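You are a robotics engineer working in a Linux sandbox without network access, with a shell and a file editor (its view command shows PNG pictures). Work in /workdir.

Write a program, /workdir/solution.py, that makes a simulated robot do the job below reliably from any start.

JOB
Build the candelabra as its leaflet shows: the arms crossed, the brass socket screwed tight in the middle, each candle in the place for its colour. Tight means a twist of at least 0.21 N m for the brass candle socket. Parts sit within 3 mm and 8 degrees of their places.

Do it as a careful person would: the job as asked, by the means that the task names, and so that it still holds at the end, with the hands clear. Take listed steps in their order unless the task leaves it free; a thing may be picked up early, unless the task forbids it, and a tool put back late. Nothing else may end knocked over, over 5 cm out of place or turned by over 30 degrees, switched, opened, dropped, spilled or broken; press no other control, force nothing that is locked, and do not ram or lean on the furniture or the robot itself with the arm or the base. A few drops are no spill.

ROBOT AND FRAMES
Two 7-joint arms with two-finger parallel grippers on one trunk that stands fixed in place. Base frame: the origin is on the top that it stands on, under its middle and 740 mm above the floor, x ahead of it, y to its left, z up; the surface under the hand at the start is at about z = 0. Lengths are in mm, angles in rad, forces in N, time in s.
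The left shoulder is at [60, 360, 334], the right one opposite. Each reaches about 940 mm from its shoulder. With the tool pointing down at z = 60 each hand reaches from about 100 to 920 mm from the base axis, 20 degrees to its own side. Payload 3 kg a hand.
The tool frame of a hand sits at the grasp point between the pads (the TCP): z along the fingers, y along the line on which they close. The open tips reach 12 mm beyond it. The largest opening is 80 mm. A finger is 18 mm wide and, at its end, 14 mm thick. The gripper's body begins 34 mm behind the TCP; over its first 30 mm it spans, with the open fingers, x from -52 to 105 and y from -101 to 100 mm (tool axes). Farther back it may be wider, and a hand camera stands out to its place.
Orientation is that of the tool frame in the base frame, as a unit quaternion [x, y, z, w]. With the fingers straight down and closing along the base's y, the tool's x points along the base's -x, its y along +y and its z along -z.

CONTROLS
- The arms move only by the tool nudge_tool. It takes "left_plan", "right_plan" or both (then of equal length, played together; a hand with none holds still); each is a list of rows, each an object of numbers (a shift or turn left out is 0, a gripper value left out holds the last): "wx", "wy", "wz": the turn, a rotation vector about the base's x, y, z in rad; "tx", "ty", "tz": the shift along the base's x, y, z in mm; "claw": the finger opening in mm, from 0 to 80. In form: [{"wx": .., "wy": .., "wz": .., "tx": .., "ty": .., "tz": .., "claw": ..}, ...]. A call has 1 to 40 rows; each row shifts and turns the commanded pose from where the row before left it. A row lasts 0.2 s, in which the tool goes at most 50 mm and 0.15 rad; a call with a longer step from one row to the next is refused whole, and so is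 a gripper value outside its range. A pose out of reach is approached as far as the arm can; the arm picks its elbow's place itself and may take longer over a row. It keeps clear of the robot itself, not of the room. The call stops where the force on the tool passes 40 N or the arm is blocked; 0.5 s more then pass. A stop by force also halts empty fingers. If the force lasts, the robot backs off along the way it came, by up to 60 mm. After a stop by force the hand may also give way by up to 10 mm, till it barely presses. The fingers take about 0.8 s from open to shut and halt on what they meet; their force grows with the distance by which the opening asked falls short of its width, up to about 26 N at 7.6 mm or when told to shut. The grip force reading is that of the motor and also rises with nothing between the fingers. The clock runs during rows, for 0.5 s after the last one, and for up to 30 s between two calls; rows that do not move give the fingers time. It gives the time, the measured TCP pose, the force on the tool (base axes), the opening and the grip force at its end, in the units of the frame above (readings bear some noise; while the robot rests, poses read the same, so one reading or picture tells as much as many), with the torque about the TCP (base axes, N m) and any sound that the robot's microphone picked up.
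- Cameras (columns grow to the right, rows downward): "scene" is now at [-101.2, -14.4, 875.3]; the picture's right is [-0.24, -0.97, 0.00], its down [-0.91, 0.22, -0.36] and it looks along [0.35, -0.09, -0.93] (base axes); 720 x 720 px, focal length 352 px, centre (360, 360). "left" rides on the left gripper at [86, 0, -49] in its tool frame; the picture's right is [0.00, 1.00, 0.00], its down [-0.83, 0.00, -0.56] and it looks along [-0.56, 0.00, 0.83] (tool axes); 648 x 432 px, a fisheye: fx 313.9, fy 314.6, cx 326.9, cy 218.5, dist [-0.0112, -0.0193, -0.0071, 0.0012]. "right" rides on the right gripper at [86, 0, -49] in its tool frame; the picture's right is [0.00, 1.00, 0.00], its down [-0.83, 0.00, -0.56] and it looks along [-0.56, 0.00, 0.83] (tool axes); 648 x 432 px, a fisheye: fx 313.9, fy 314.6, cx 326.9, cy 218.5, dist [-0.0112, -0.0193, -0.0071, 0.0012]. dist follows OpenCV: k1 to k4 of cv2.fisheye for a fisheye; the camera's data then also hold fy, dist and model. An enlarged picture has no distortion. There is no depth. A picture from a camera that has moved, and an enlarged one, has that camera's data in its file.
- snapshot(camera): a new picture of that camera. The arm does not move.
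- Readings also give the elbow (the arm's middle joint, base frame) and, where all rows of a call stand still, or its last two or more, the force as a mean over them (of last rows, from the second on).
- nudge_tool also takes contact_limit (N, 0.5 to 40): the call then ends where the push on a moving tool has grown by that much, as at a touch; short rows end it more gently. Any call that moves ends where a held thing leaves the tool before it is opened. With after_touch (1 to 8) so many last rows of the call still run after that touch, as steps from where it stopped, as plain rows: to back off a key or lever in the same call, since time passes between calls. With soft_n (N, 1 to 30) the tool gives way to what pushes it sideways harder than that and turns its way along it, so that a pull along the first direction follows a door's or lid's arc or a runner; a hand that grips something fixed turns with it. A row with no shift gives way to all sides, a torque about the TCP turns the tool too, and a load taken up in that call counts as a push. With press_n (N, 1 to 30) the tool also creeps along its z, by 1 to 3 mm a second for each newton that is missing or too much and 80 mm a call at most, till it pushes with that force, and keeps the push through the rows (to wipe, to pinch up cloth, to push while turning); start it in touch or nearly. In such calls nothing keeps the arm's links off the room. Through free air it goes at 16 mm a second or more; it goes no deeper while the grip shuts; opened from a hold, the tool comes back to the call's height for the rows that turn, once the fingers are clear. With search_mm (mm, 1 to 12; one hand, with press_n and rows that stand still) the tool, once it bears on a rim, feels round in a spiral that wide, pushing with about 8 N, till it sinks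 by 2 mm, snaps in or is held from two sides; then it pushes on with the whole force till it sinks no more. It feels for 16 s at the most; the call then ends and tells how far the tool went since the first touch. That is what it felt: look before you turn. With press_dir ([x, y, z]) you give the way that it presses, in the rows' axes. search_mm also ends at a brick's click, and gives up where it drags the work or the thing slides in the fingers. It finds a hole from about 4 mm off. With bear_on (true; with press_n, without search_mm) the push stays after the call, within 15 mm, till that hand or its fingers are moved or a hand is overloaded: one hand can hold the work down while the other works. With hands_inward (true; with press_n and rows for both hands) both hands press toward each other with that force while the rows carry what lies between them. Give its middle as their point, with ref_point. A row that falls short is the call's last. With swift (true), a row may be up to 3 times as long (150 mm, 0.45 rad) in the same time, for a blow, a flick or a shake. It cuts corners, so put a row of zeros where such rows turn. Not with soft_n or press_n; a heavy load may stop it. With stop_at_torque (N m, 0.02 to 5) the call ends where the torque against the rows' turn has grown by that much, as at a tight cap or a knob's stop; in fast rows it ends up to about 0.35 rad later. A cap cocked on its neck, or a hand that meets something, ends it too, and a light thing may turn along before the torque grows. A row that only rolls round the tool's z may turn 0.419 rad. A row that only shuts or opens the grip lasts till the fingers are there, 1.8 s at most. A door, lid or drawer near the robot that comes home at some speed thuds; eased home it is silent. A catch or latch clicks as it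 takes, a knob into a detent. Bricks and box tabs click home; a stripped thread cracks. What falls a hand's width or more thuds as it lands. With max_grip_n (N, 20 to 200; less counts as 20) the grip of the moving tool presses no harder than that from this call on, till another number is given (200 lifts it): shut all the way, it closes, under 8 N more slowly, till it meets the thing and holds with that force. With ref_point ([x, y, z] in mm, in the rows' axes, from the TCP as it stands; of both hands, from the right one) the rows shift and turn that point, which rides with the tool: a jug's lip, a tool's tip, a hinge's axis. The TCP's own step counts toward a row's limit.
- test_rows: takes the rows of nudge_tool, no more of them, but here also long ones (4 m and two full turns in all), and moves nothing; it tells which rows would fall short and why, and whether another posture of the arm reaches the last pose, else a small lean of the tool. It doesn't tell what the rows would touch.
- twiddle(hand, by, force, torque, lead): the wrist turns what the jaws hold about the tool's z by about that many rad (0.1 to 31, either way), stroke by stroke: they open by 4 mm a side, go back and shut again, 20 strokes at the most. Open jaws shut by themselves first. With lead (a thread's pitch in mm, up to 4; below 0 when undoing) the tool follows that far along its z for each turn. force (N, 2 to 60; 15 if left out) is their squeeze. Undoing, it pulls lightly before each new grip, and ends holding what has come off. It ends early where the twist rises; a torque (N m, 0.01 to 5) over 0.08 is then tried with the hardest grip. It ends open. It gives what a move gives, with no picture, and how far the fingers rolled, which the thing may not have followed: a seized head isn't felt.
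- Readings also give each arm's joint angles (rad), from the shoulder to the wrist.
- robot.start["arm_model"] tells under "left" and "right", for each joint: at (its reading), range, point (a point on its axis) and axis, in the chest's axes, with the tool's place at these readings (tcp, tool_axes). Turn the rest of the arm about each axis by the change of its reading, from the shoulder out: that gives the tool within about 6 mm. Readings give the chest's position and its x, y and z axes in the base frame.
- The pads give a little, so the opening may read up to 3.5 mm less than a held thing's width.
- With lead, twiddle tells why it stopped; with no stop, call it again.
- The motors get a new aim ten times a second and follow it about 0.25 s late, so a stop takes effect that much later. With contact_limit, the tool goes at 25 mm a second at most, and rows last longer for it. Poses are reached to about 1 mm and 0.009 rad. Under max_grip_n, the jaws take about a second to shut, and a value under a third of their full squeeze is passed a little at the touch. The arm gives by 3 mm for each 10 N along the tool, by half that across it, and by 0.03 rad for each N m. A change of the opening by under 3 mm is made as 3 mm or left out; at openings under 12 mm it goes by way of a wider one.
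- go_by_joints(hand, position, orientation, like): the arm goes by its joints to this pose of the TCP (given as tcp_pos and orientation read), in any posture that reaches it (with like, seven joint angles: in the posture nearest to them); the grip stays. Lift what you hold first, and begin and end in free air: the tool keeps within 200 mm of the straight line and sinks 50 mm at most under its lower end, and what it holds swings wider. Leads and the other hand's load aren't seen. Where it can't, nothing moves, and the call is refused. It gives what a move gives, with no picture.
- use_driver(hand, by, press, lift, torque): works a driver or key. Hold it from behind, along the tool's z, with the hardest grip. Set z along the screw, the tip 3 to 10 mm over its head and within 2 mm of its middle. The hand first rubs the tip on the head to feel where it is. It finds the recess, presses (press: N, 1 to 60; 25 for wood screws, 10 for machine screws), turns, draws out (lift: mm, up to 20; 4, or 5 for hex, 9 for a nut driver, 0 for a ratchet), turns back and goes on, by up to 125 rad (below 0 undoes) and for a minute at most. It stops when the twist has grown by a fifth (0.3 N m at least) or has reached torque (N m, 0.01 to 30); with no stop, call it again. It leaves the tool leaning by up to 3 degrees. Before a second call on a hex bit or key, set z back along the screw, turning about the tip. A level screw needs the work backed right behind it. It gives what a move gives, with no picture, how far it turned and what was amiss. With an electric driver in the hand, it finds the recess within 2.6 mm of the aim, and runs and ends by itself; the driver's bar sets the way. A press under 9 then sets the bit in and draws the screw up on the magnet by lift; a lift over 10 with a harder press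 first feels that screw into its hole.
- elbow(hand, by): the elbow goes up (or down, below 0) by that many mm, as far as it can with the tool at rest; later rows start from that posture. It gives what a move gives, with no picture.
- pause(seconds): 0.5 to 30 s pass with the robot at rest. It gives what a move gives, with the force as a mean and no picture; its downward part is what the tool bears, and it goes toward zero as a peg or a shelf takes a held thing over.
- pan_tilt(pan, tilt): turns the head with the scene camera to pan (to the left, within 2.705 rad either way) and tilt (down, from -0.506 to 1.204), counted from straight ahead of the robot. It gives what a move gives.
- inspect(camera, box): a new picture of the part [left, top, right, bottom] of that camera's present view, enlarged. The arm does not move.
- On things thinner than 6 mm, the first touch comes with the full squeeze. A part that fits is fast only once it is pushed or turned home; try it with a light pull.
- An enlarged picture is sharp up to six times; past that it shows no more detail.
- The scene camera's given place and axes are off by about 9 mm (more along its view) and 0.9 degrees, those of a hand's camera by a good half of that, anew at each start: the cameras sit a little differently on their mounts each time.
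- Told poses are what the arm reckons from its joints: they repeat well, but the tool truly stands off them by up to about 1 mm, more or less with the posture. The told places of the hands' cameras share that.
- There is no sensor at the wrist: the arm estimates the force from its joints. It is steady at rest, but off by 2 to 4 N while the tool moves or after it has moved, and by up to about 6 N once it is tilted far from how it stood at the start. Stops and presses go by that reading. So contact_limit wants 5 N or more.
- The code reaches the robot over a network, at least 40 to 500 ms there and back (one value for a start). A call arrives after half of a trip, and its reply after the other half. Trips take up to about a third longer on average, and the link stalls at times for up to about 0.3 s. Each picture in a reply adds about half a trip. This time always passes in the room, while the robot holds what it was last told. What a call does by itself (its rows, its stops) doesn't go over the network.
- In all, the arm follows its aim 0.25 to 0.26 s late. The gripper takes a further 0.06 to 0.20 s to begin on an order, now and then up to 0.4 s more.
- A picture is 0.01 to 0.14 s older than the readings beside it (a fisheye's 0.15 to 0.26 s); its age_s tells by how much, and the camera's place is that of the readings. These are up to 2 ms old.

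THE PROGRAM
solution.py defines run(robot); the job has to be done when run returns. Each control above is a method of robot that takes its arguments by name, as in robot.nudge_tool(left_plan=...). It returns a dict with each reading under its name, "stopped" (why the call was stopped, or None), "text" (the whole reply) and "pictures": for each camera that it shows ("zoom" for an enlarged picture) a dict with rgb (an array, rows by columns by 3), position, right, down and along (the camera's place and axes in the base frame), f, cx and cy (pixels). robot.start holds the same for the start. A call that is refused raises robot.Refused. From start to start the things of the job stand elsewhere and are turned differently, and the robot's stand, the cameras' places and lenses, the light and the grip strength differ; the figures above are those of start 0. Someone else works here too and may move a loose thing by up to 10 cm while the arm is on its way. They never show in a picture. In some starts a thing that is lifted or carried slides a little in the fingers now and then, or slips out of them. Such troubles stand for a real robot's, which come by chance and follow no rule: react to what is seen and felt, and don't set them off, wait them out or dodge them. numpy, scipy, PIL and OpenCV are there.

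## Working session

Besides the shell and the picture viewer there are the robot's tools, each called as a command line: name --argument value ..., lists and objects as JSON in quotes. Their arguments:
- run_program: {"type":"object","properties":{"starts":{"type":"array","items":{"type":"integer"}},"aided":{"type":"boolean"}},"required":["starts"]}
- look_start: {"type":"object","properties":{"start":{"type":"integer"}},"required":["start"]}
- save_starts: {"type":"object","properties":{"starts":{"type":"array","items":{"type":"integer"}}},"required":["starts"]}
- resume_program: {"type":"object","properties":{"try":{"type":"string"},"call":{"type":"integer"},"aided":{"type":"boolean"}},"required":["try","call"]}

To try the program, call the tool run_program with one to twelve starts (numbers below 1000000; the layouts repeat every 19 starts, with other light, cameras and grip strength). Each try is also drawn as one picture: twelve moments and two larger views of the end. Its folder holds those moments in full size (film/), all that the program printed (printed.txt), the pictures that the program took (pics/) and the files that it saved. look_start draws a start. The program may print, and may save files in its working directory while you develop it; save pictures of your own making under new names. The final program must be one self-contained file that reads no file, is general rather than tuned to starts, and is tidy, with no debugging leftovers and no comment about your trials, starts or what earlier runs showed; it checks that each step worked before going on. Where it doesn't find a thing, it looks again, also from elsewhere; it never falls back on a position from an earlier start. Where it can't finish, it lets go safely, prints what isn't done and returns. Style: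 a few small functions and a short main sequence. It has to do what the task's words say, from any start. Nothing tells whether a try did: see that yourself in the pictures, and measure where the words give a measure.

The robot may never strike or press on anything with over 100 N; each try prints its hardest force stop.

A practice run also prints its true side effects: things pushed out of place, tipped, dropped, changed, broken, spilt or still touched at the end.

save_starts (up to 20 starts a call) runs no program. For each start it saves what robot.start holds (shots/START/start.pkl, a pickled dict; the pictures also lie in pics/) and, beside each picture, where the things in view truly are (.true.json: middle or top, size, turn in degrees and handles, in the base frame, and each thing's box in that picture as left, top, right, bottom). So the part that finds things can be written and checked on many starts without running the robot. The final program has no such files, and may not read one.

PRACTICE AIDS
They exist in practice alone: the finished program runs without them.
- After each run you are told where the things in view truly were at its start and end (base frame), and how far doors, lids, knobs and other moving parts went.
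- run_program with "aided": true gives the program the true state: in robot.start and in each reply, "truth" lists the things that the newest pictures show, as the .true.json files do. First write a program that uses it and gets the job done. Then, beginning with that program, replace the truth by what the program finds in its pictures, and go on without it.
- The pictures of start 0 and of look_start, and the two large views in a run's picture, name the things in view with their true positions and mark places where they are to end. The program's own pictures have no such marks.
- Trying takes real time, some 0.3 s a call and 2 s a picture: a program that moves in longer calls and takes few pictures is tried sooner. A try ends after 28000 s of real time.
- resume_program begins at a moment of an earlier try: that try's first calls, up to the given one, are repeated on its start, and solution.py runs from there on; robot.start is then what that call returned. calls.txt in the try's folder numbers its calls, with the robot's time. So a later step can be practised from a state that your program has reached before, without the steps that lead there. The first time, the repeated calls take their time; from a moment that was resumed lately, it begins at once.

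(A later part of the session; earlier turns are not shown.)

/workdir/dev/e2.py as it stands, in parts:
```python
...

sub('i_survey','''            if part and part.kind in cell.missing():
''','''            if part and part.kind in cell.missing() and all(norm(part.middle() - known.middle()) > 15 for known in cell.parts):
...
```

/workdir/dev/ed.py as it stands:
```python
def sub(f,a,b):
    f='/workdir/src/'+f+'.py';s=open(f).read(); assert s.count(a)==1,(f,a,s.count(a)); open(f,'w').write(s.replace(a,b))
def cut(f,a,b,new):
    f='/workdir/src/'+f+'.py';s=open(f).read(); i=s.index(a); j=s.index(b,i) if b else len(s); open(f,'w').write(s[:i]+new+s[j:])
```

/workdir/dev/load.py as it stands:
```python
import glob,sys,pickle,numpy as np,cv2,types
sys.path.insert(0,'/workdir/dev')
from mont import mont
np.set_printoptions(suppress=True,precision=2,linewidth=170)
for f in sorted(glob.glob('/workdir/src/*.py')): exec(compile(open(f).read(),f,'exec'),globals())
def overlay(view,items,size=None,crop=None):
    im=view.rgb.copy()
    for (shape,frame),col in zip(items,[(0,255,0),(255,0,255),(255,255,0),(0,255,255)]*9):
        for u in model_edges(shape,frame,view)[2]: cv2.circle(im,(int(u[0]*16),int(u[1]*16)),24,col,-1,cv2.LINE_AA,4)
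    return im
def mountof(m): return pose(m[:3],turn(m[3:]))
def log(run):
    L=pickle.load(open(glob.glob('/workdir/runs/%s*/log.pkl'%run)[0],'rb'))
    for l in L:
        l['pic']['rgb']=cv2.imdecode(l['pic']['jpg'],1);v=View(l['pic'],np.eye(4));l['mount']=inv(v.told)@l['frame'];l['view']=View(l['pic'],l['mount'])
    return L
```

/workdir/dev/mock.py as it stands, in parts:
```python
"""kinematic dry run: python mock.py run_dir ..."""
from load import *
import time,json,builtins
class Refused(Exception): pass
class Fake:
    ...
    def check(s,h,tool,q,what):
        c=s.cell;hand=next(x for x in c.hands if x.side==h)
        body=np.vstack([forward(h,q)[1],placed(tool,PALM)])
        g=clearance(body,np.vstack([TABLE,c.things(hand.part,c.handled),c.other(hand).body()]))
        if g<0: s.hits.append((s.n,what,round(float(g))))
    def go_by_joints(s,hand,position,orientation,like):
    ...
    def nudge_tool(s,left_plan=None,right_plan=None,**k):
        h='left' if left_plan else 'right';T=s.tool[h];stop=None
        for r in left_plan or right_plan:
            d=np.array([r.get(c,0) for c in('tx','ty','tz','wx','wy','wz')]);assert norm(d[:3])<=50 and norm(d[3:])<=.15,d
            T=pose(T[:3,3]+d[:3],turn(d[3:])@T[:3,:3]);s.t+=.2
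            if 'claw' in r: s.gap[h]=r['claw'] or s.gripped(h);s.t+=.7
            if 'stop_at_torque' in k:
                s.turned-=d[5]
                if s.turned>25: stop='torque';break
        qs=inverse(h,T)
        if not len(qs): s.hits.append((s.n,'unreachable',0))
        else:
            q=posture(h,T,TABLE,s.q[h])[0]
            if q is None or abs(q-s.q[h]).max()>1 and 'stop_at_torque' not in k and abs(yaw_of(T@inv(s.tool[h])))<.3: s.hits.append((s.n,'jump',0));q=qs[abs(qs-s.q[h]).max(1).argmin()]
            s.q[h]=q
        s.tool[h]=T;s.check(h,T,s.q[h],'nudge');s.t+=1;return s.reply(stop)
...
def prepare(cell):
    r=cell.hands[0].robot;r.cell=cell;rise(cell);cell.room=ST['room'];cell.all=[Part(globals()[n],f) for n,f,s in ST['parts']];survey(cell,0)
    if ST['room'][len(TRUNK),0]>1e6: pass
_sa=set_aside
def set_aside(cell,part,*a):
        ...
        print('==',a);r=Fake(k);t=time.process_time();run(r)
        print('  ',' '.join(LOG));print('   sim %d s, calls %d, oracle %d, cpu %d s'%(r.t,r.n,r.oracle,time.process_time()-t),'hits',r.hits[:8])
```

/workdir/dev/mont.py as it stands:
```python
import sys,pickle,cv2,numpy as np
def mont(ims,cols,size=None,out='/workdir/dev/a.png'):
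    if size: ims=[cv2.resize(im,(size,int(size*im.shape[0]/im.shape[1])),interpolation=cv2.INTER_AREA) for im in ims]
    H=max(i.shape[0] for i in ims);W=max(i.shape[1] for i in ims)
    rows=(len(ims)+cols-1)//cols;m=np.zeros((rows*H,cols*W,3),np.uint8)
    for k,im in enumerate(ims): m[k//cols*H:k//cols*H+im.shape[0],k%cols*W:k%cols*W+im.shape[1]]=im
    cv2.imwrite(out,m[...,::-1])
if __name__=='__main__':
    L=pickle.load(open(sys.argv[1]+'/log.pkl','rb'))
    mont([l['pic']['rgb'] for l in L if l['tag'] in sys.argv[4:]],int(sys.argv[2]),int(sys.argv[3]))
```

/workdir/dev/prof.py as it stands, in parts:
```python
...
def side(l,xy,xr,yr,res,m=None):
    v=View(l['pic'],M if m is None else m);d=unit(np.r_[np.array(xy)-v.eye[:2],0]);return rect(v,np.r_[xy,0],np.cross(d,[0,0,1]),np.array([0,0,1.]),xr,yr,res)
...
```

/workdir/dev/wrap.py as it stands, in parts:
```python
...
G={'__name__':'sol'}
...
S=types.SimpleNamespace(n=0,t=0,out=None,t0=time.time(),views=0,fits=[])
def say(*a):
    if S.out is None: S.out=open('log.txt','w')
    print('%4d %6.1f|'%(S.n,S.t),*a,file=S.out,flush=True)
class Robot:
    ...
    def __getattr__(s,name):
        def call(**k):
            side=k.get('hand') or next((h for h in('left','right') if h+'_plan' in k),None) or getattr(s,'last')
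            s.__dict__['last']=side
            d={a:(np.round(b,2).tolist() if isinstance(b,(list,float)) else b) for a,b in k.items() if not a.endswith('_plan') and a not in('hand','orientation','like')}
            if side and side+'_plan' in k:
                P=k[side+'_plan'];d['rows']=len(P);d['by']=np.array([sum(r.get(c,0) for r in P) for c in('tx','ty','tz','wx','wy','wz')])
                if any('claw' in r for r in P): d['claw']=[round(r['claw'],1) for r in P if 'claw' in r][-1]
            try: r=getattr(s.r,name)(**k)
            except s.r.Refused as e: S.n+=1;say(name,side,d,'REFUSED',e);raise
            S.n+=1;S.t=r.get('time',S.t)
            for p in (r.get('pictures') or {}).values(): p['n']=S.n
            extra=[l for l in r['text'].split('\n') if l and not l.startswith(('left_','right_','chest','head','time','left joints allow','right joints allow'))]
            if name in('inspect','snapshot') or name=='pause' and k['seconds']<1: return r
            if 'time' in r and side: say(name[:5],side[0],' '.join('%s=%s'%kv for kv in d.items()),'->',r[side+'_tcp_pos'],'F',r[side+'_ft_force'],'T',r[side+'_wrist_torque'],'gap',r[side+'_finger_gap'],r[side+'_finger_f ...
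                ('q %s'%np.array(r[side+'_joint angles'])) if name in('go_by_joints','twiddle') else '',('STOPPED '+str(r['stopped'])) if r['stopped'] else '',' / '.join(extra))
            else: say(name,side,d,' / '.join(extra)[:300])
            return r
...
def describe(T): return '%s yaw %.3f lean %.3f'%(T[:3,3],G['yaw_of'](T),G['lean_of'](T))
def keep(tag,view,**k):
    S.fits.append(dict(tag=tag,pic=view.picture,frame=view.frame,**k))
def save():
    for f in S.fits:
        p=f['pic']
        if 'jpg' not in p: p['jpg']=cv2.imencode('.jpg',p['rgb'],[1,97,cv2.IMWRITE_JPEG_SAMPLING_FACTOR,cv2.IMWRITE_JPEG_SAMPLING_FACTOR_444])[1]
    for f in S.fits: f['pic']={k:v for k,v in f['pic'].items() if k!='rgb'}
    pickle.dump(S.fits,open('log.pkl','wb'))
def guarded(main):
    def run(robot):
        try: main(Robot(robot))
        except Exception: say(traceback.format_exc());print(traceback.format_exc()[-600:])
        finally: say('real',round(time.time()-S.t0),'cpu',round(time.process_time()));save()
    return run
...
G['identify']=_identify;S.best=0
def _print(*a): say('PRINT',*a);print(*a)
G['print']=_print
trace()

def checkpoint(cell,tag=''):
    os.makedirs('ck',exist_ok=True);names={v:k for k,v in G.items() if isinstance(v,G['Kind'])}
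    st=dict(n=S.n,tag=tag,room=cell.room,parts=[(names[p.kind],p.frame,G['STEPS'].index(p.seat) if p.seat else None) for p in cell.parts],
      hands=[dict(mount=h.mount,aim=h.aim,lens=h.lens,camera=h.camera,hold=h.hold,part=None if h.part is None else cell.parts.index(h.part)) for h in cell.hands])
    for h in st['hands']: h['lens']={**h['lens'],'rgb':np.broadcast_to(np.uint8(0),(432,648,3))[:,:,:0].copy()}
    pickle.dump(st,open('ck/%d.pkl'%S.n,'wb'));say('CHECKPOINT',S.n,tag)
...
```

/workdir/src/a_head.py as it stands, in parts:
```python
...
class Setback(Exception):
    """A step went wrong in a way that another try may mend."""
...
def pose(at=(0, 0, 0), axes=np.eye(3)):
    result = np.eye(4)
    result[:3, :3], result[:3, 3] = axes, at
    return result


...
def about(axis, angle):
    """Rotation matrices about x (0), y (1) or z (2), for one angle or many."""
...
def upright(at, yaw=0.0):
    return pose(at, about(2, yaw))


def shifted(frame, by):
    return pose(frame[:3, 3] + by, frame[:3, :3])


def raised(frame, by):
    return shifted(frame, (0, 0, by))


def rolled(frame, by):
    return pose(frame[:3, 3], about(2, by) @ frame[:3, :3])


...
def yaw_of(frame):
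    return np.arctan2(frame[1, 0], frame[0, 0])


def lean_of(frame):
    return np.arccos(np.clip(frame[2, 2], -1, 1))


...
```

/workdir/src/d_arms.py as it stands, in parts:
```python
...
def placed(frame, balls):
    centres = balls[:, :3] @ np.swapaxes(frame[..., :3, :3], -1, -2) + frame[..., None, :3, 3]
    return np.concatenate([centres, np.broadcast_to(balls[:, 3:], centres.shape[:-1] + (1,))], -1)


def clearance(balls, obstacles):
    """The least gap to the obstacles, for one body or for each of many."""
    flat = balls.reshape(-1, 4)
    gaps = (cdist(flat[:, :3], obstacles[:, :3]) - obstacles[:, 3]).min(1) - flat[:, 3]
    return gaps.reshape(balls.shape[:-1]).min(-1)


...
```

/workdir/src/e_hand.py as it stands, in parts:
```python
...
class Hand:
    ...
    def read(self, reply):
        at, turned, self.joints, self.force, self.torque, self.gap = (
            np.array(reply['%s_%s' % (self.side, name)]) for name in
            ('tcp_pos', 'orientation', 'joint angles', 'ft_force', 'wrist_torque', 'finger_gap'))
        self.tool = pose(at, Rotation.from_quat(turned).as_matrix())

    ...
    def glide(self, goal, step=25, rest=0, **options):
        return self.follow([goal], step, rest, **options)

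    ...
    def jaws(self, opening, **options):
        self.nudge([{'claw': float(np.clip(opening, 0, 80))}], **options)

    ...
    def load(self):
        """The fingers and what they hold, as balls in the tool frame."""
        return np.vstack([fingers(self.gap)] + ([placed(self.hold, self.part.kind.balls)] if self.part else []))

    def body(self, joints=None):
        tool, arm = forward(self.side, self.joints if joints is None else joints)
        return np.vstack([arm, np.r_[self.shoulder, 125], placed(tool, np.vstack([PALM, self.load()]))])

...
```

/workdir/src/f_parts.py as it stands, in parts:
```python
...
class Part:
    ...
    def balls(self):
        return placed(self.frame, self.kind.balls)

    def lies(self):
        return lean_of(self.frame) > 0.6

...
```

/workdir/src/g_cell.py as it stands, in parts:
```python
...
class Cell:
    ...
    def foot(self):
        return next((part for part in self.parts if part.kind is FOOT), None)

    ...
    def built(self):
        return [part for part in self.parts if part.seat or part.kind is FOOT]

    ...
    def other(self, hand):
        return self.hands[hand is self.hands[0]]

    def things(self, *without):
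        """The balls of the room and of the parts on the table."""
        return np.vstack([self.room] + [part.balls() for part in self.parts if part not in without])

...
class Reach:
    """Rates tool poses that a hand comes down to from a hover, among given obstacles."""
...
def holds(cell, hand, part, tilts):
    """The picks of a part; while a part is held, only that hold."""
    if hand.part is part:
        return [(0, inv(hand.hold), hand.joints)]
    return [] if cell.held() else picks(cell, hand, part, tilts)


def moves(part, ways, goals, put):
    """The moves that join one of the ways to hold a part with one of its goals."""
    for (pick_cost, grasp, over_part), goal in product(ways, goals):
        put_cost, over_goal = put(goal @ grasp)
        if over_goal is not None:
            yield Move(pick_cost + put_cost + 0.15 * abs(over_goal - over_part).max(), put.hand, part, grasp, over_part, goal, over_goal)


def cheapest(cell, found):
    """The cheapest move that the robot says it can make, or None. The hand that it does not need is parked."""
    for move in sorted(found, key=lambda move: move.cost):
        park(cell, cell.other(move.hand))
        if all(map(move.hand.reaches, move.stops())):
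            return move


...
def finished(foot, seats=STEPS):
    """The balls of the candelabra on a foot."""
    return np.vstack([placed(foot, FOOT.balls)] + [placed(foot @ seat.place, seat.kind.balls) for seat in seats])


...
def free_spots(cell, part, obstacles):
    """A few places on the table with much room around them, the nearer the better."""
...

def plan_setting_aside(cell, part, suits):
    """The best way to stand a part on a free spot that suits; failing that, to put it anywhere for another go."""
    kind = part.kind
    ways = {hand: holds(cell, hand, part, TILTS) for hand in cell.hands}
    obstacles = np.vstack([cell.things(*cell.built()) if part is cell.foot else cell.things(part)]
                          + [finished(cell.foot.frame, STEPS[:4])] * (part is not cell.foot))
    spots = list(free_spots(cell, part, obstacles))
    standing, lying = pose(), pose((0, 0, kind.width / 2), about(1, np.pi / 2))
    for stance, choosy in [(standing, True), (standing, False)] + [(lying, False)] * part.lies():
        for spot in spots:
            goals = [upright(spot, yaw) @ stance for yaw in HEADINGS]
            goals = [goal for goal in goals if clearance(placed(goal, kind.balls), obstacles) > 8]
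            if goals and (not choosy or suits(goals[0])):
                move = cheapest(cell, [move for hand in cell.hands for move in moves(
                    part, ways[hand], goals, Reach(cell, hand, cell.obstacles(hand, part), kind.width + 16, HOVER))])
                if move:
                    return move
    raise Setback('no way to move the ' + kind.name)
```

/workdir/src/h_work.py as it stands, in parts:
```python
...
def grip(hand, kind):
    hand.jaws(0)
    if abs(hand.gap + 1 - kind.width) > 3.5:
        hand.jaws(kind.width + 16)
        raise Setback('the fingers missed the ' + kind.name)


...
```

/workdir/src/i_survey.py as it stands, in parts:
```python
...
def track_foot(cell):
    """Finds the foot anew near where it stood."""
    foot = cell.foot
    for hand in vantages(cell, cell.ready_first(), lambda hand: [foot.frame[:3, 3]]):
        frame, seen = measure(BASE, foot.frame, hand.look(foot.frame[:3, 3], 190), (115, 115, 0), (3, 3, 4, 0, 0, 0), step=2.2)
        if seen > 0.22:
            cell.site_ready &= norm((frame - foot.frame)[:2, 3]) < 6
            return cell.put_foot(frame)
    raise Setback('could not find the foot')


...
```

```bash
cd /workdir/dev; python - <<'EOF'
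s=open('mock.py').read()
s=s.replace("from load import *\n","import glob,sys,pickle,numpy as np\nnp.set_printoptions(suppress=True,precision=2,linewidth=170)\nfor f in sorted(glob.glob('/workdir/src/*.py')): exec(compile(open(f).read(),f,'exec'),globals())\n")
s=s.replace("    if ST['room'][len(TRUNK),0]>1e6: pass\n","    n=ST['room'][:,3].argmax();cell.room=np.vstack([TRUNK,ST['room'][n]+(7*OLD,0,0,0),ST['room'][n+1:]])\n")
s=s.replace("LOG=[]\n","LOG=[];OLD=a<'016'\n")
open('mock.py','w').write(s)
EOF
export OMP_NUM_THREADS=1 OPENBLAS_NUM_THREADS=1; (timeout 550 python mock.py 012_start0 015_start2 015_start5 015_start6 > m1.txt 2>&1 & timeout 550 python mock.py 015_start9 015_start11 015_start16 > m2.txt 2>&1; wait); cat m1.txt m2.txt | cut -c1-250
```

```text
== 012_start0
  rehearse [ 365. -228.] 0.37 1.44
  rehearse [ 365. -228.] 1.94 1.3
Traceback (most recent call last):
  File "/workdir/dev/mock.py", line 71, in <module>
    print('==',a);r=Fake(k);t=time.process_time();run(r)
                                                  ~~~^^^
  File "/workdir/src/k_main.py", line 110, in run
    persist(cell, fill, seat)
    ~~~~~~~^^^^^^^^^^^^^^^^^^
  File "/workdir/src/k_main.py", line 35, in persist
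    return step(cell, *arguments)
  File "/workdir/src/k_main.py", line 83, in fill
    make_room(cell)
    ~~~~~~~~~^^^^^^
  File "/workdir/src/k_main.py", line 70, in make_room
    clear_for(cell, part, cell.hands)
    ~~~~~~~~~^^^^^^^^^^^^^^^^^^^^^^^^
  File "/workdir/src/k_main.py", line 76, in clear_for
    set_aside(cell, part, lambda frame: not hemmed_in(cell, Part(part.kind, frame), hands))
    ~~~~~~~~~^^^^^^^^^^^^^^^^^^^^^^^^^^^^^^^^^^^^^^^^^^^^^^^^^^^^^^^^^^^^^^^^^^^^^^^^^^^^^^
  File "/workdir/dev/mock.py", line 58, in set_aside
    was=part.frame[:2,3];_sa(cell,part,*a);print('  aside',part.kind.name,was.round(),'->',part.frame[:2,3].round(),'lies' if part.lies() else '')
                         ~~~^^^^^^^^^^^^^^
  File "/workdir/src/h_work.py", line 171, in set_aside
    move = plan_setting_aside(cell, part, suits)
  File "/workdir/src/g_cell.py", line 286, in plan_setting_aside
    for stance, choosy in [(standing, True), (standing, False)] + [(lying, False)] * part.lies():
                                                                  ~~~~~~~~~~~~~~~~~^~~~~~~~~~~~~
TypeError: can't multiply sequence by non-int of type 'numpy.bool'
== 015_start9
  rehearse [197.  -2.] -0.07 inf
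  rehearse [197.  -2.] 1.5 2.13
Traceback (most recent call last):
  File "/workdir/dev/mock.py", line 71, in <module>
    print('==',a);r=Fake(k);t=time.process_time();run(r)
                                                  ~~~^^^
  File "/workdir/src/k_main.py", line 110, in run
    persist(cell, fill, seat)
    ~~~~~~~^^^^^^^^^^^^^^^^^^
  File "/workdir/src/k_main.py", line 35, in persist
    return step(cell, *arguments)
  File "/workdir/src/k_main.py", line 83, in fill
    make_room(cell)
    ~~~~~~~~~^^^^^^
  File "/workdir/src/k_main.py", line 70, in make_room
    clear_for(cell, part, cell.hands)
    ~~~~~~~~~^^^^^^^^^^^^^^^^^^^^^^^^
  File "/workdir/src/k_main.py", line 76, in clear_for
    set_aside(cell, part, lambda frame: not hemmed_in(cell, Part(part.kind, frame), hands))
    ~~~~~~~~~^^^^^^^^^^^^^^^^^^^^^^^^^^^^^^^^^^^^^^^^^^^^^^^^^^^^^^^^^^^^^^^^^^^^^^^^^^^^^^
  File "/workdir/dev/mock.py", line 58, in set_aside
    was=part.frame[:2,3];_sa(cell,part,*a);print('  aside',part.kind.name,was.round(),'->',part.frame[:2,3].round(),'lies' if part.lies() else '')
                         ~~~^^^^^^^^^^^^^^
  File "/workdir/src/h_work.py", line 171, in set_aside
    move = plan_setting_aside(cell, part, suits)
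  File "/workdir/src/g_cell.py", line 286, in plan_setting_aside
    for stance, choosy in [(standing, True), (standing, False)] + [(lying, False)] * part.lies():
                                                                  ~~~~~~~~~~~~~~~~~^~~~~~~~~~~~~
TypeError: can't multiply sequence by non-int of type 'numpy.bool'
```

```bash
cd /workdir/dev; python - <<'EOF'
from ed import *
sub('f_parts','return lean_of(self.frame) > 0.6','return bool(lean_of(self.frame) > 0.6)')
sub('i_survey','cell.site_ready &= norm((frame - foot.frame)[:2, 3]) < 6','cell.site_ready = cell.site_ready and norm((frame - foot.frame)[:2, 3]) < 6')
EOF
export OMP_NUM_THREADS=1 OPENBLAS_NUM_THREADS=1; (timeout 550 python mock.py 012_start0 015_start2 015_start5 015_start6 > m1.txt 2>&1 & timeout 550 python mock.py 015_start9 015_start11 015_start16 > m2.txt 2>&1; wait); cat m1.txt m2.txt | cut -c1-250
```

```text
== 012_start0
  rehearse [ 365. -228.] 0.37 1.44
  rehearse [ 365. -228.] 1.94 1.3
  aside drip pan [ 204. -335.] -> [210.  80.] 
  aside drip pan [  86. -487.] -> [290. 120.] 
  aside brass socket [349. 338.] -> [430. 400.] 
  aside silver socket [ 220. -440.] -> [210. -60.] 
  aside long bead [ 367. -227.] -> [570.   0.] 
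  stroke ('left', np.float64(-2.88), np.float64(4.5))
  aside silver socket [ 429. -391.] -> [530. -60.] 
   l0.8 l0.4 l0.2 l1.2 l0.8 l0.4 l0.9 l1.9 r2.1 l3.5 r3.6 l0.7 l2.0 l0.9 r3.5 l1.8 l0.8 r0.9 l0.7 l0.9
   sim 1189 s, calls 453, oracle 109, cpu 26 s hits []
== 015_start2
  rehearse [361.  15.] 0.0 0.9
  rehearse [361.  15.] 1.57 1.05
  aside brass collar [177. 452.] -> [550. 400.] 
  aside drip pan [ 372. -369.] -> [ 410. -300.] 
  aside brass socket [300. 380.] -> [ 370. -200.] lies
  aside silver socket [543.  61.] -> [ 390. -380.] 
  aside brass socket [ 370. -200.] -> [ 370. -200.] 
  stroke ('left', np.float64(-2.88), np.float64(4.6))
   r0.4 r0.5 l0.8 l0.7 l0.7 l1.0 l0.8 l1.6 r1.0 r2.0 r5.0 l1.1 l0.7 l0.7 r3.0 r1.4 r0.4 l1.8 l0.8 r1.0
   sim 1137 s, calls 427, oracle 105, cpu 31 s hits [(138, 'nudge', -5), (139, 'joints', -5), (180, 'jump', 0), (324, 'jump', 0), (393, 'jump', 0)]
== 015_start5
  rehearse [ 309. -223.] -0.07 2.11
  rehearse [ 309. -223.] 1.5 1.3
  aside drip pan [ 337. -337.] -> [250. 100.] 
  aside brass socket [346. 339.] -> [370. 340.] lies
  aside silver socket [ 189. -224.] -> [470. 340.] 
  aside short arm [332. 199.] -> [570. 400.] 
  aside brass socket [370. 340.] -> [370. 340.] lies
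  aside brass socket [370. 340.] -> [370. 340.] lies
  aside brass socket [370. 340.] -> [370. 340.] lies
  aside brass socket [370. 340.] -> [370. 340.] lies
Setback: no way to bring the brass socket to its place
  aside brass socket [370. 340.] -> [370. 340.] lies
  aside brass socket [370. 340.] -> [410. 400.] 
  stroke ('left', np.float64(-2.88), np.float64(4.5))
  aside drip pan [ 315. -492.] -> [210.   0.] 
  aside silver socket [ 346. -563.] -> [250.  20.] 
   l0.3 l3.5 l0.3 l0.5 l0.7 l0.3 l1.5 l0.3 l1.9 l2.0 r2.6 l0.8 l3.1 l1.3 r1.8 l1.7 l1.4 l1.2 l0.3 l2.0
   sim 1327 s, calls 530, oracle 119, cpu 94 s hits []
== 015_start6
  rehearse [268. -87.] -0.01 1.52
  rehearse [268. -87.] 1.56 1.16
  aside drip pan [ 173. -254.] -> [ 410. -260.] 
  aside drip pan [ 337. -494.] -> [470. -80.] 
  aside brass socket [533. -25.] -> [290. 160.] 
  aside silver socket [392. -59.] -> [550. -40.] 
  stroke ('right', np.float64(-2.88), np.float64(5.6))
  aside silver socket [ 409. -415.] -> [510. -80.] 
   r1.4 r2.3 l2.6 l3.1 l1.6 l0.6 r1.9 l0.9 l1.1 l4.2 r4.4 r0.7 l1.2 r3.1 r1.2 l1.9 l1.0 r1.1 l0.8 l0.9
   sim 1116 s, calls 422, oracle 105, cpu 24 s hits []
== 015_start9
  rehearse [197.  -2.] -0.07 inf
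  rehearse [197.  -2.] 1.5 2.13
  aside drip pan [ 163. -447.] -> [ 350. -260.] 
  aside brass socket [252. 241.] -> [490. 240.] 
  stroke ('left', np.float64(-2.88), np.float64(4.9))
   l0.8 l3.4 l0.8 l0.9 l1.2 l0.8 l0.7 r2.8 l1.5 l3.4 r4.1 r1.0 l1.4 l1.8 r3.4 r1.5 r1.2 r0.5 r1.0 l2.3
   sim 1046 s, calls 384, oracle 93, cpu 21 s hits []
== 015_start11
  rehearse [273. -45.] -0.05 1.61
  rehearse [273. -45.] 1.52 1.08
  aside brass socket [584. 282.] -> [550. 180.] 
  stroke ('left', np.float64(-2.88), np.float64(4.6))
   l0.2 l5.6 l0.3 l3.0 l1.4 l0.5 l0.4 l1.0 l1.7 l4.0 r3.6 r0.8 l1.3 r2.6 r3.1 r1.6 r1.2 l1.6 l1.2 l1.6
   sim 990 s, calls 361, oracle 90, cpu 18 s hits [(78, 'jump', 0), (102, 'jump', 0), (209, 'jump', 0), (326, 'jump', 0)]
== 015_start16
  rehearse [231.   9.] 0.04 2.58
  rehearse [231.   9.] 1.61 1.99
  aside short arm [358. 309.] -> [310. 400.] 
  aside brass collar [210. 306.] -> [470. -20.] 
  aside drip pan [ 336. -502.] -> [ 410. -160.] 
  aside brass socket [506. 217.] -> [570. 400.] 
  stroke ('left', np.float64(-2.88), np.float64(4.8))
   r1.0 r1.7 r2.0 l3.3 r1.4 r0.5 l1.1 r1.6 l1.5 l2.7 r5.5 r0.9 l1.5 r1.9 r1.2 r1.2 r1.0 l1.3 r1.4 l1.7
   sim 1145 s, calls 428, oracle 102, cpu 23 s hits [(352, 'jump', 0), (419, 'jump', 0)]
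```

```bash
cd /workdir/dev; python - <<'EOF'
from ed import *
cut('g_cell','def plan_setting_aside',None,'''def plan_setting_aside(cell, part, suits):
    """The best way to stand a part on a free spot, one that suits if there is any.

    A lying part that cannot be stood up as it lies is laid down with its top toward the robot."""
    kind = part.kind
    ways = {hand: holds(cell, hand, part, TILTS) for hand in cell.hands}
    obstacles = np.vstack([cell.things(*cell.built()) if part is cell.foot else cell.things(part)]
                          + [finished(cell.foot.frame, STEPS[:4])] * (part is not cell.foot))
    spots = list(free_spots(cell, part, obstacles))
    standing = [upright((0, 0, 0), yaw) for yaw in HEADINGS]
    lying = [frame @ pose((0, 0, kind.width / 2), about(1, np.pi / 2)) for frame in standing[10:15]] if part.lies() else []
    for stances, choosy in ((standing, True), (standing, False), (lying, False)):
        for spot in spots:
            goals = [shifted(stance, spot) for stance in stances]
            goals = [goal for goal in goals if clearance(placed(goal, kind.balls), obstacles) > 8]
            if goals and (not choosy or suits(goals[0])):
                move = cheapest(cell, [move for hand in cell.hands for move in moves(
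                    part, ways[hand], goals, Reach(cell, hand, cell.obstacles(hand, part), kind.width + 16, HOVER))])
                if move:
                    return move
    raise Setback('no way to move the ' + kind.name)
''')
s=open('mock.py').read()
s=s.replace("s.hits.append((s.n,'jump',0));","s.hits.append((s.n,'jump',s.q[h].round(2),None if q is None else q.round(2)));")
s=s.replace("        if g<0: s.hits.append((s.n,what,round(float(g))))","        if g<0: s.hits.append((s.n,what,round(float(g)),tool[:3,3].round(),[p.kind.name for p in c.parts if clearance(body,p.balls())<0],int(clearance(body[:,None],np.vstack([TABLE,c.things(hand.part,c.handled),c.other(hand).body()])).argmin())))")
s=s.replace("'hits',r.hits[:8])","'hits',*r.hits[:8],sep='\\n      ')")
open('mock.py','w').write(s)
EOF
export OMP_NUM_THREADS=1 OPENBLAS_NUM_THREADS=1; (timeout 550 python mock.py 015_start2 015_start5 > m1.txt 2>&1 & timeout 550 python mock.py 015_start11 015_start16 > m2.txt 2>&1; wait); cat m1.txt m2.txt | sed 's/array//g; s/  */ /g' | cut -c1-250
```

```text
== 015_start2
 rehearse [361. 15.] 0.0 0.9
 rehearse [361. 15.] 1.57 1.05
 aside brass collar [177. 452.] -> [550. 400.] 
 aside drip pan [ 372. -369.] -> [ 410. -300.] 
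 aside brass socket [300. 380.] -> [ 370. -200.] lies
 aside silver socket [543. 61.] -> [ 390. -380.] 
 aside brass socket [ 370. -200.] -> [ 370. -200.] lies
 aside brass socket [ 370. -200.] -> [ 370. -200.] 
 stroke ('left', np.float64(-2.88), np.float64(4.6))
 r0.4 r0.5 l0.8 l0.7 l0.7 l1.0 l0.8 l1.6 r1.0 r2.0 r5.0 l1.1 l0.7 l0.7 r3.0 r1.4 r0.4 l1.8 l0.8 r1.0
 sim 1153 s, calls 437, oracle 109, cpu 38 s
 hits
 (136, 'nudge', -5, ([155., -93., 59.]), [], 2)
 (137, 'joints', -5, ([155., -93., 59.]), [], 2)
 (193, 'jump', ([ 0.81, -0.07, 0.04, 2.51, 0. , 0.7 , 1.11]), ([ 1.92, -0.02, -1.07, 2.53, -0.02, 0.62, 1.13]))
 (334, 'jump', ([ 0.99, -0.2 , 0.05, 2.71, 0.02, 0.64, 0.77]), ([-0.27, -0.01, 1.32, 2.73, 0.02, 0.41, 0.77]))
 (403, 'jump', ([ 1.03, 0.09, -0.09, 2.34, 0.01, 0.72, 0.03]), ([ 2.14, -0.01, -1.2 , 2.3 , -0.02, 0.85, 0.05]))
== 015_start5
 rehearse [ 309. -223.] -0.07 2.11
 rehearse [ 309. -223.] 1.5 1.3
 aside drip pan [ 337. -337.] -> [250. 100.] 
 aside brass socket [346. 339.] -> [370. 340.] lies
 aside silver socket [ 189. -224.] -> [450. 340.] 
 aside short arm [332. 199.] -> [570. 400.] 
 aside brass socket [370. 340.] -> [410. 400.] 
 stroke ('left', np.float64(-2.88), np.float64(4.5))
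 aside drip pan [ 315. -492.] -> [210. 0.] 
 aside silver socket [ 346. -563.] -> [250. 20.] 
 l0.3 l3.5 l0.3 l0.4 l0.7 l0.3 l1.3 l0.3 l1.9 l2.0 r2.6 l1.1 l3.1 l1.3 r1.8 l1.7 l1.4 l1.2 l0.3 l2.0
 sim 1192 s, calls 459, oracle 114, cpu 38 s
 hits
== 015_start11
 rehearse [273. -45.] -0.05 1.61
 rehearse [273. -45.] 1.52 1.08
 aside brass socket [584. 282.] -> [550. 180.] 
 stroke ('left', np.float64(-2.88), np.float64(4.6))
 l0.2 l5.6 l0.3 l3.0 l1.4 l0.5 l0.4 l1.0 l1.7 l4.0 r3.6 r0.8 l1.3 r2.6 r3.1 r1.6 r1.2 l1.6 l1.2 l1.6
 sim 990 s, calls 361, oracle 90, cpu 18 s
 hits
 (78, 'jump', ([ 1.1 , 0.16, -0.01, 2.54, 0. , 0.44, 0.53]), ([ 2.19, -0.02, -1.1 , 2.53, -0.02, 0.62, 0.55]))
 (102, 'jump', ([ 1.11, 0.1 , -0.02, 2.54, 0. , 0.5 , -1.85]), ([ 2.18, -0.01, -1.1 , 2.53, -0.02, 0.62, -1.83]))
 (209, 'jump', ([ 1.31, -0.17, -0.09, 2.61, -0.02, 0.7 , -1.43]), ([-0.09, 0.01, 1.31, 2.64, -0.02, 0.5 , -1.43]))
 (326, 'jump', ([ 0.9 , -0.11, 0.07, 2.3 , 0.01, 0.96, 0.09]), ([ 1.99, -0.01, -1.02, 2.37, -0.02, 0.78, 0.11]))
== 015_start16
 rehearse [231. 9.] 0.04 2.58
 rehearse [231. 9.] 1.61 1.99
 aside short arm [358. 309.] -> [310. 400.] 
 aside brass collar [210. 306.] -> [470. -20.] 
 aside drip pan [ 336. -502.] -> [ 410. -160.] 
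 aside brass socket [506. 217.] -> [570. 400.] 
 stroke ('left', np.float64(-2.88), np.float64(4.8))
 r1.0 r1.7 r2.0 l3.3 r1.4 r0.5 l1.1 r1.6 l1.5 l2.7 r5.5 r0.9 l1.5 r1.9 r1.2 r1.2 r1.0 l1.3 r1.4 l1.7
 sim 1145 s, calls 428, oracle 102, cpu 22 s
 hits
 (352, 'jump', ([ 1.07, -0.16, -0.07, 2.55, -0.02, 0.75, 0.45]), ([ 2.26, -0.01, -1.27, 2.59, -0.02, 0.55, 0.45]))
 (419, 'jump', ([-0.12, 0.16, 0.25, 2.73, -0.16, 0.26, -0.25]), ([-1.13, 0.01, 1.29, 2.75, -0.02, 0.39, -0.35]))
```

```bash
cd /workdir/dev; python - <<'EOF'
s=open('wrap.py').read()
s=s.replace("""    S.fits.append(dict(tag=tag,pic=view.picture,frame=view.frame,**k))
""","""    p={a:b for a,b in view.picture.items() if a!='rgb'};p['jpg']=cv2.imencode('.jpg',view.rgb,[1,95,cv2.IMWRITE_JPEG_SAMPLING_FACTOR,cv2.IMWRITE_JPEG_SAMPLING_FACTOR_444])[1]
    with open('log.pkl','ab') as f: pickle.dump(dict(tag=tag,pic=p,frame=view.frame,cover=view.cover,**k),f)
""")
i=s.index('def save():');j=s.index('def guarded')
s=s[:i]+'class Capped(Exception): pass\nS.cap=2100\n'+s[j:]
s=s.replace("except Exception: say(traceback.format_exc());print(traceback.format_exc()[-600:])","except Exception: say(traceback.format_exc());print(traceback.format_exc()[-150:])")
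s=s.replace(";save()\n","\n")
s=s.replace("            side=k.get('hand')","            if S.t>S.cap: raise Capped()\n            side=k.get('hand')")
s=s.replace("            if name in('inspect','snapshot')","""            if name=='test_rows':
                if 'no clear posture' in r['text']: say('oracle no',side[0],d['by'])
                return r
            extra=[l for l in extra if not (r['stopped'] and l in str(r['stopped']))]
            if name in('inspect','snapshot')""")
s=s.replace("('STOPPED '+str(r['stopped']))","('STOPPED '+str(r['stopped']).replace('the force on the tool changed by as much as was asked; the commanded pose now lies on the row\\'s line, as far along as the tool got','contact'))")
s=s.replace("def _print(*a): say('PRINT',*a);print(*a)","def _print(*a):\n    say('PRINT',*a)\n    if not a[0].startswith('Setback'): print(str(a)[:150])")
s+='''
def traced(name,text):
    f=G[name]
    def g(*a,**k):
        say(name.upper(),text(*a,**k));return f(*a,**k)
    G[name]=g
traced('fill',lambda cell,seat:'%d %s'%(G['STEPS'].index(seat),seat.kind.name))
traced('screw',lambda *a:'');traced('recover',lambda *a:'');traced('withdraw',lambda *a:'')
traced('set_aside',lambda cell,part,*a:'%s %s'%(part.kind.name,describe(part.frame)))
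traced('take',lambda cell,m:'%s %s cost %.1f at %s -> %s'%(m.hand.side,m.part.kind.name,m.cost,m.part.frame[:2,3],m.goal[:3,3]))
def _mr(cell,f=G['make_room']):
    checkpoint(cell,'surveyed');f(cell)
G['make_room']=_mr
def _re(cell,foot,f=G['rehearse']):
    c=f(cell,foot);say('   rehearse',describe(foot),'%.2f'%c);return c
G['rehearse']=_re
'''
open('wrap.py','w').write(s)
s=open('load.py').read()
s=s.replace("""    L=pickle.load(open(glob.glob('/workdir/runs/%s*/log.pkl'%run)[0],'rb'))
""","""    L=[];f=open('/workdir/runs/%s/log.pkl'%run,'rb')
    while f.peek(1): L.append(pickle.load(f))
    if isinstance(L[0],list): L=L[0]
""")
open('load.py','w').write(s)
EOF
cat > ../solution.py <<'EOF'
import sys,os; sys.path.insert(0,'/workdir/dev')
os.environ['OMP_NUM_THREADS']=os.environ['OPENBLAS_NUM_THREADS']='1'
import wrap; from wrap import say,describe,checkpoint
globals().update({k:v for k,v in wrap.G.items() if not k.startswith('__')})
K=int(os.getcwd().split('start')[-1])
state=[0]
def stroke(hand, angle):
    grip(hand, BRASS_SOCKET)
    hand.glide(raised(hand.aim, -4))
    t0=hand.torque[2]
    if state[0]==1 and K%2==0:
        for i in range(25):
            hand.glide(rolled(hand.aim,-0.03),12);say('   twist %.2f yaw %.3f'%(hand.torque[2]-t0,yaw_of(hand.tool)))
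            if abs(hand.torque[2]-t0)>0.42: break
        through=False
    else:
        through = hand.glide(raised(rolled(hand.aim, angle), angle * LEAD / (2 * np.pi)), 12, stop_at_torque=TWIST if K%2 else 0.18)
    say('   stroke',through,'twist %.2f yaw %.3f'%(hand.torque[2]-t0,yaw_of(hand.tool)))
    state[0]+=not through
    hand.jaws(BRASS_SOCKET.width + 12)
    return not through
wrap.G['stroke']=stroke
run=wrap.guarded(wrap.G['run'])
EOF
cd ..; python -c "
import os; os.makedirs('/tmp/x_start1',exist_ok=True); os.chdir('/tmp/x_start1'); exec(open('/workdir/solution.py').read()); print('ok')"
```

```text
('ok',)
```

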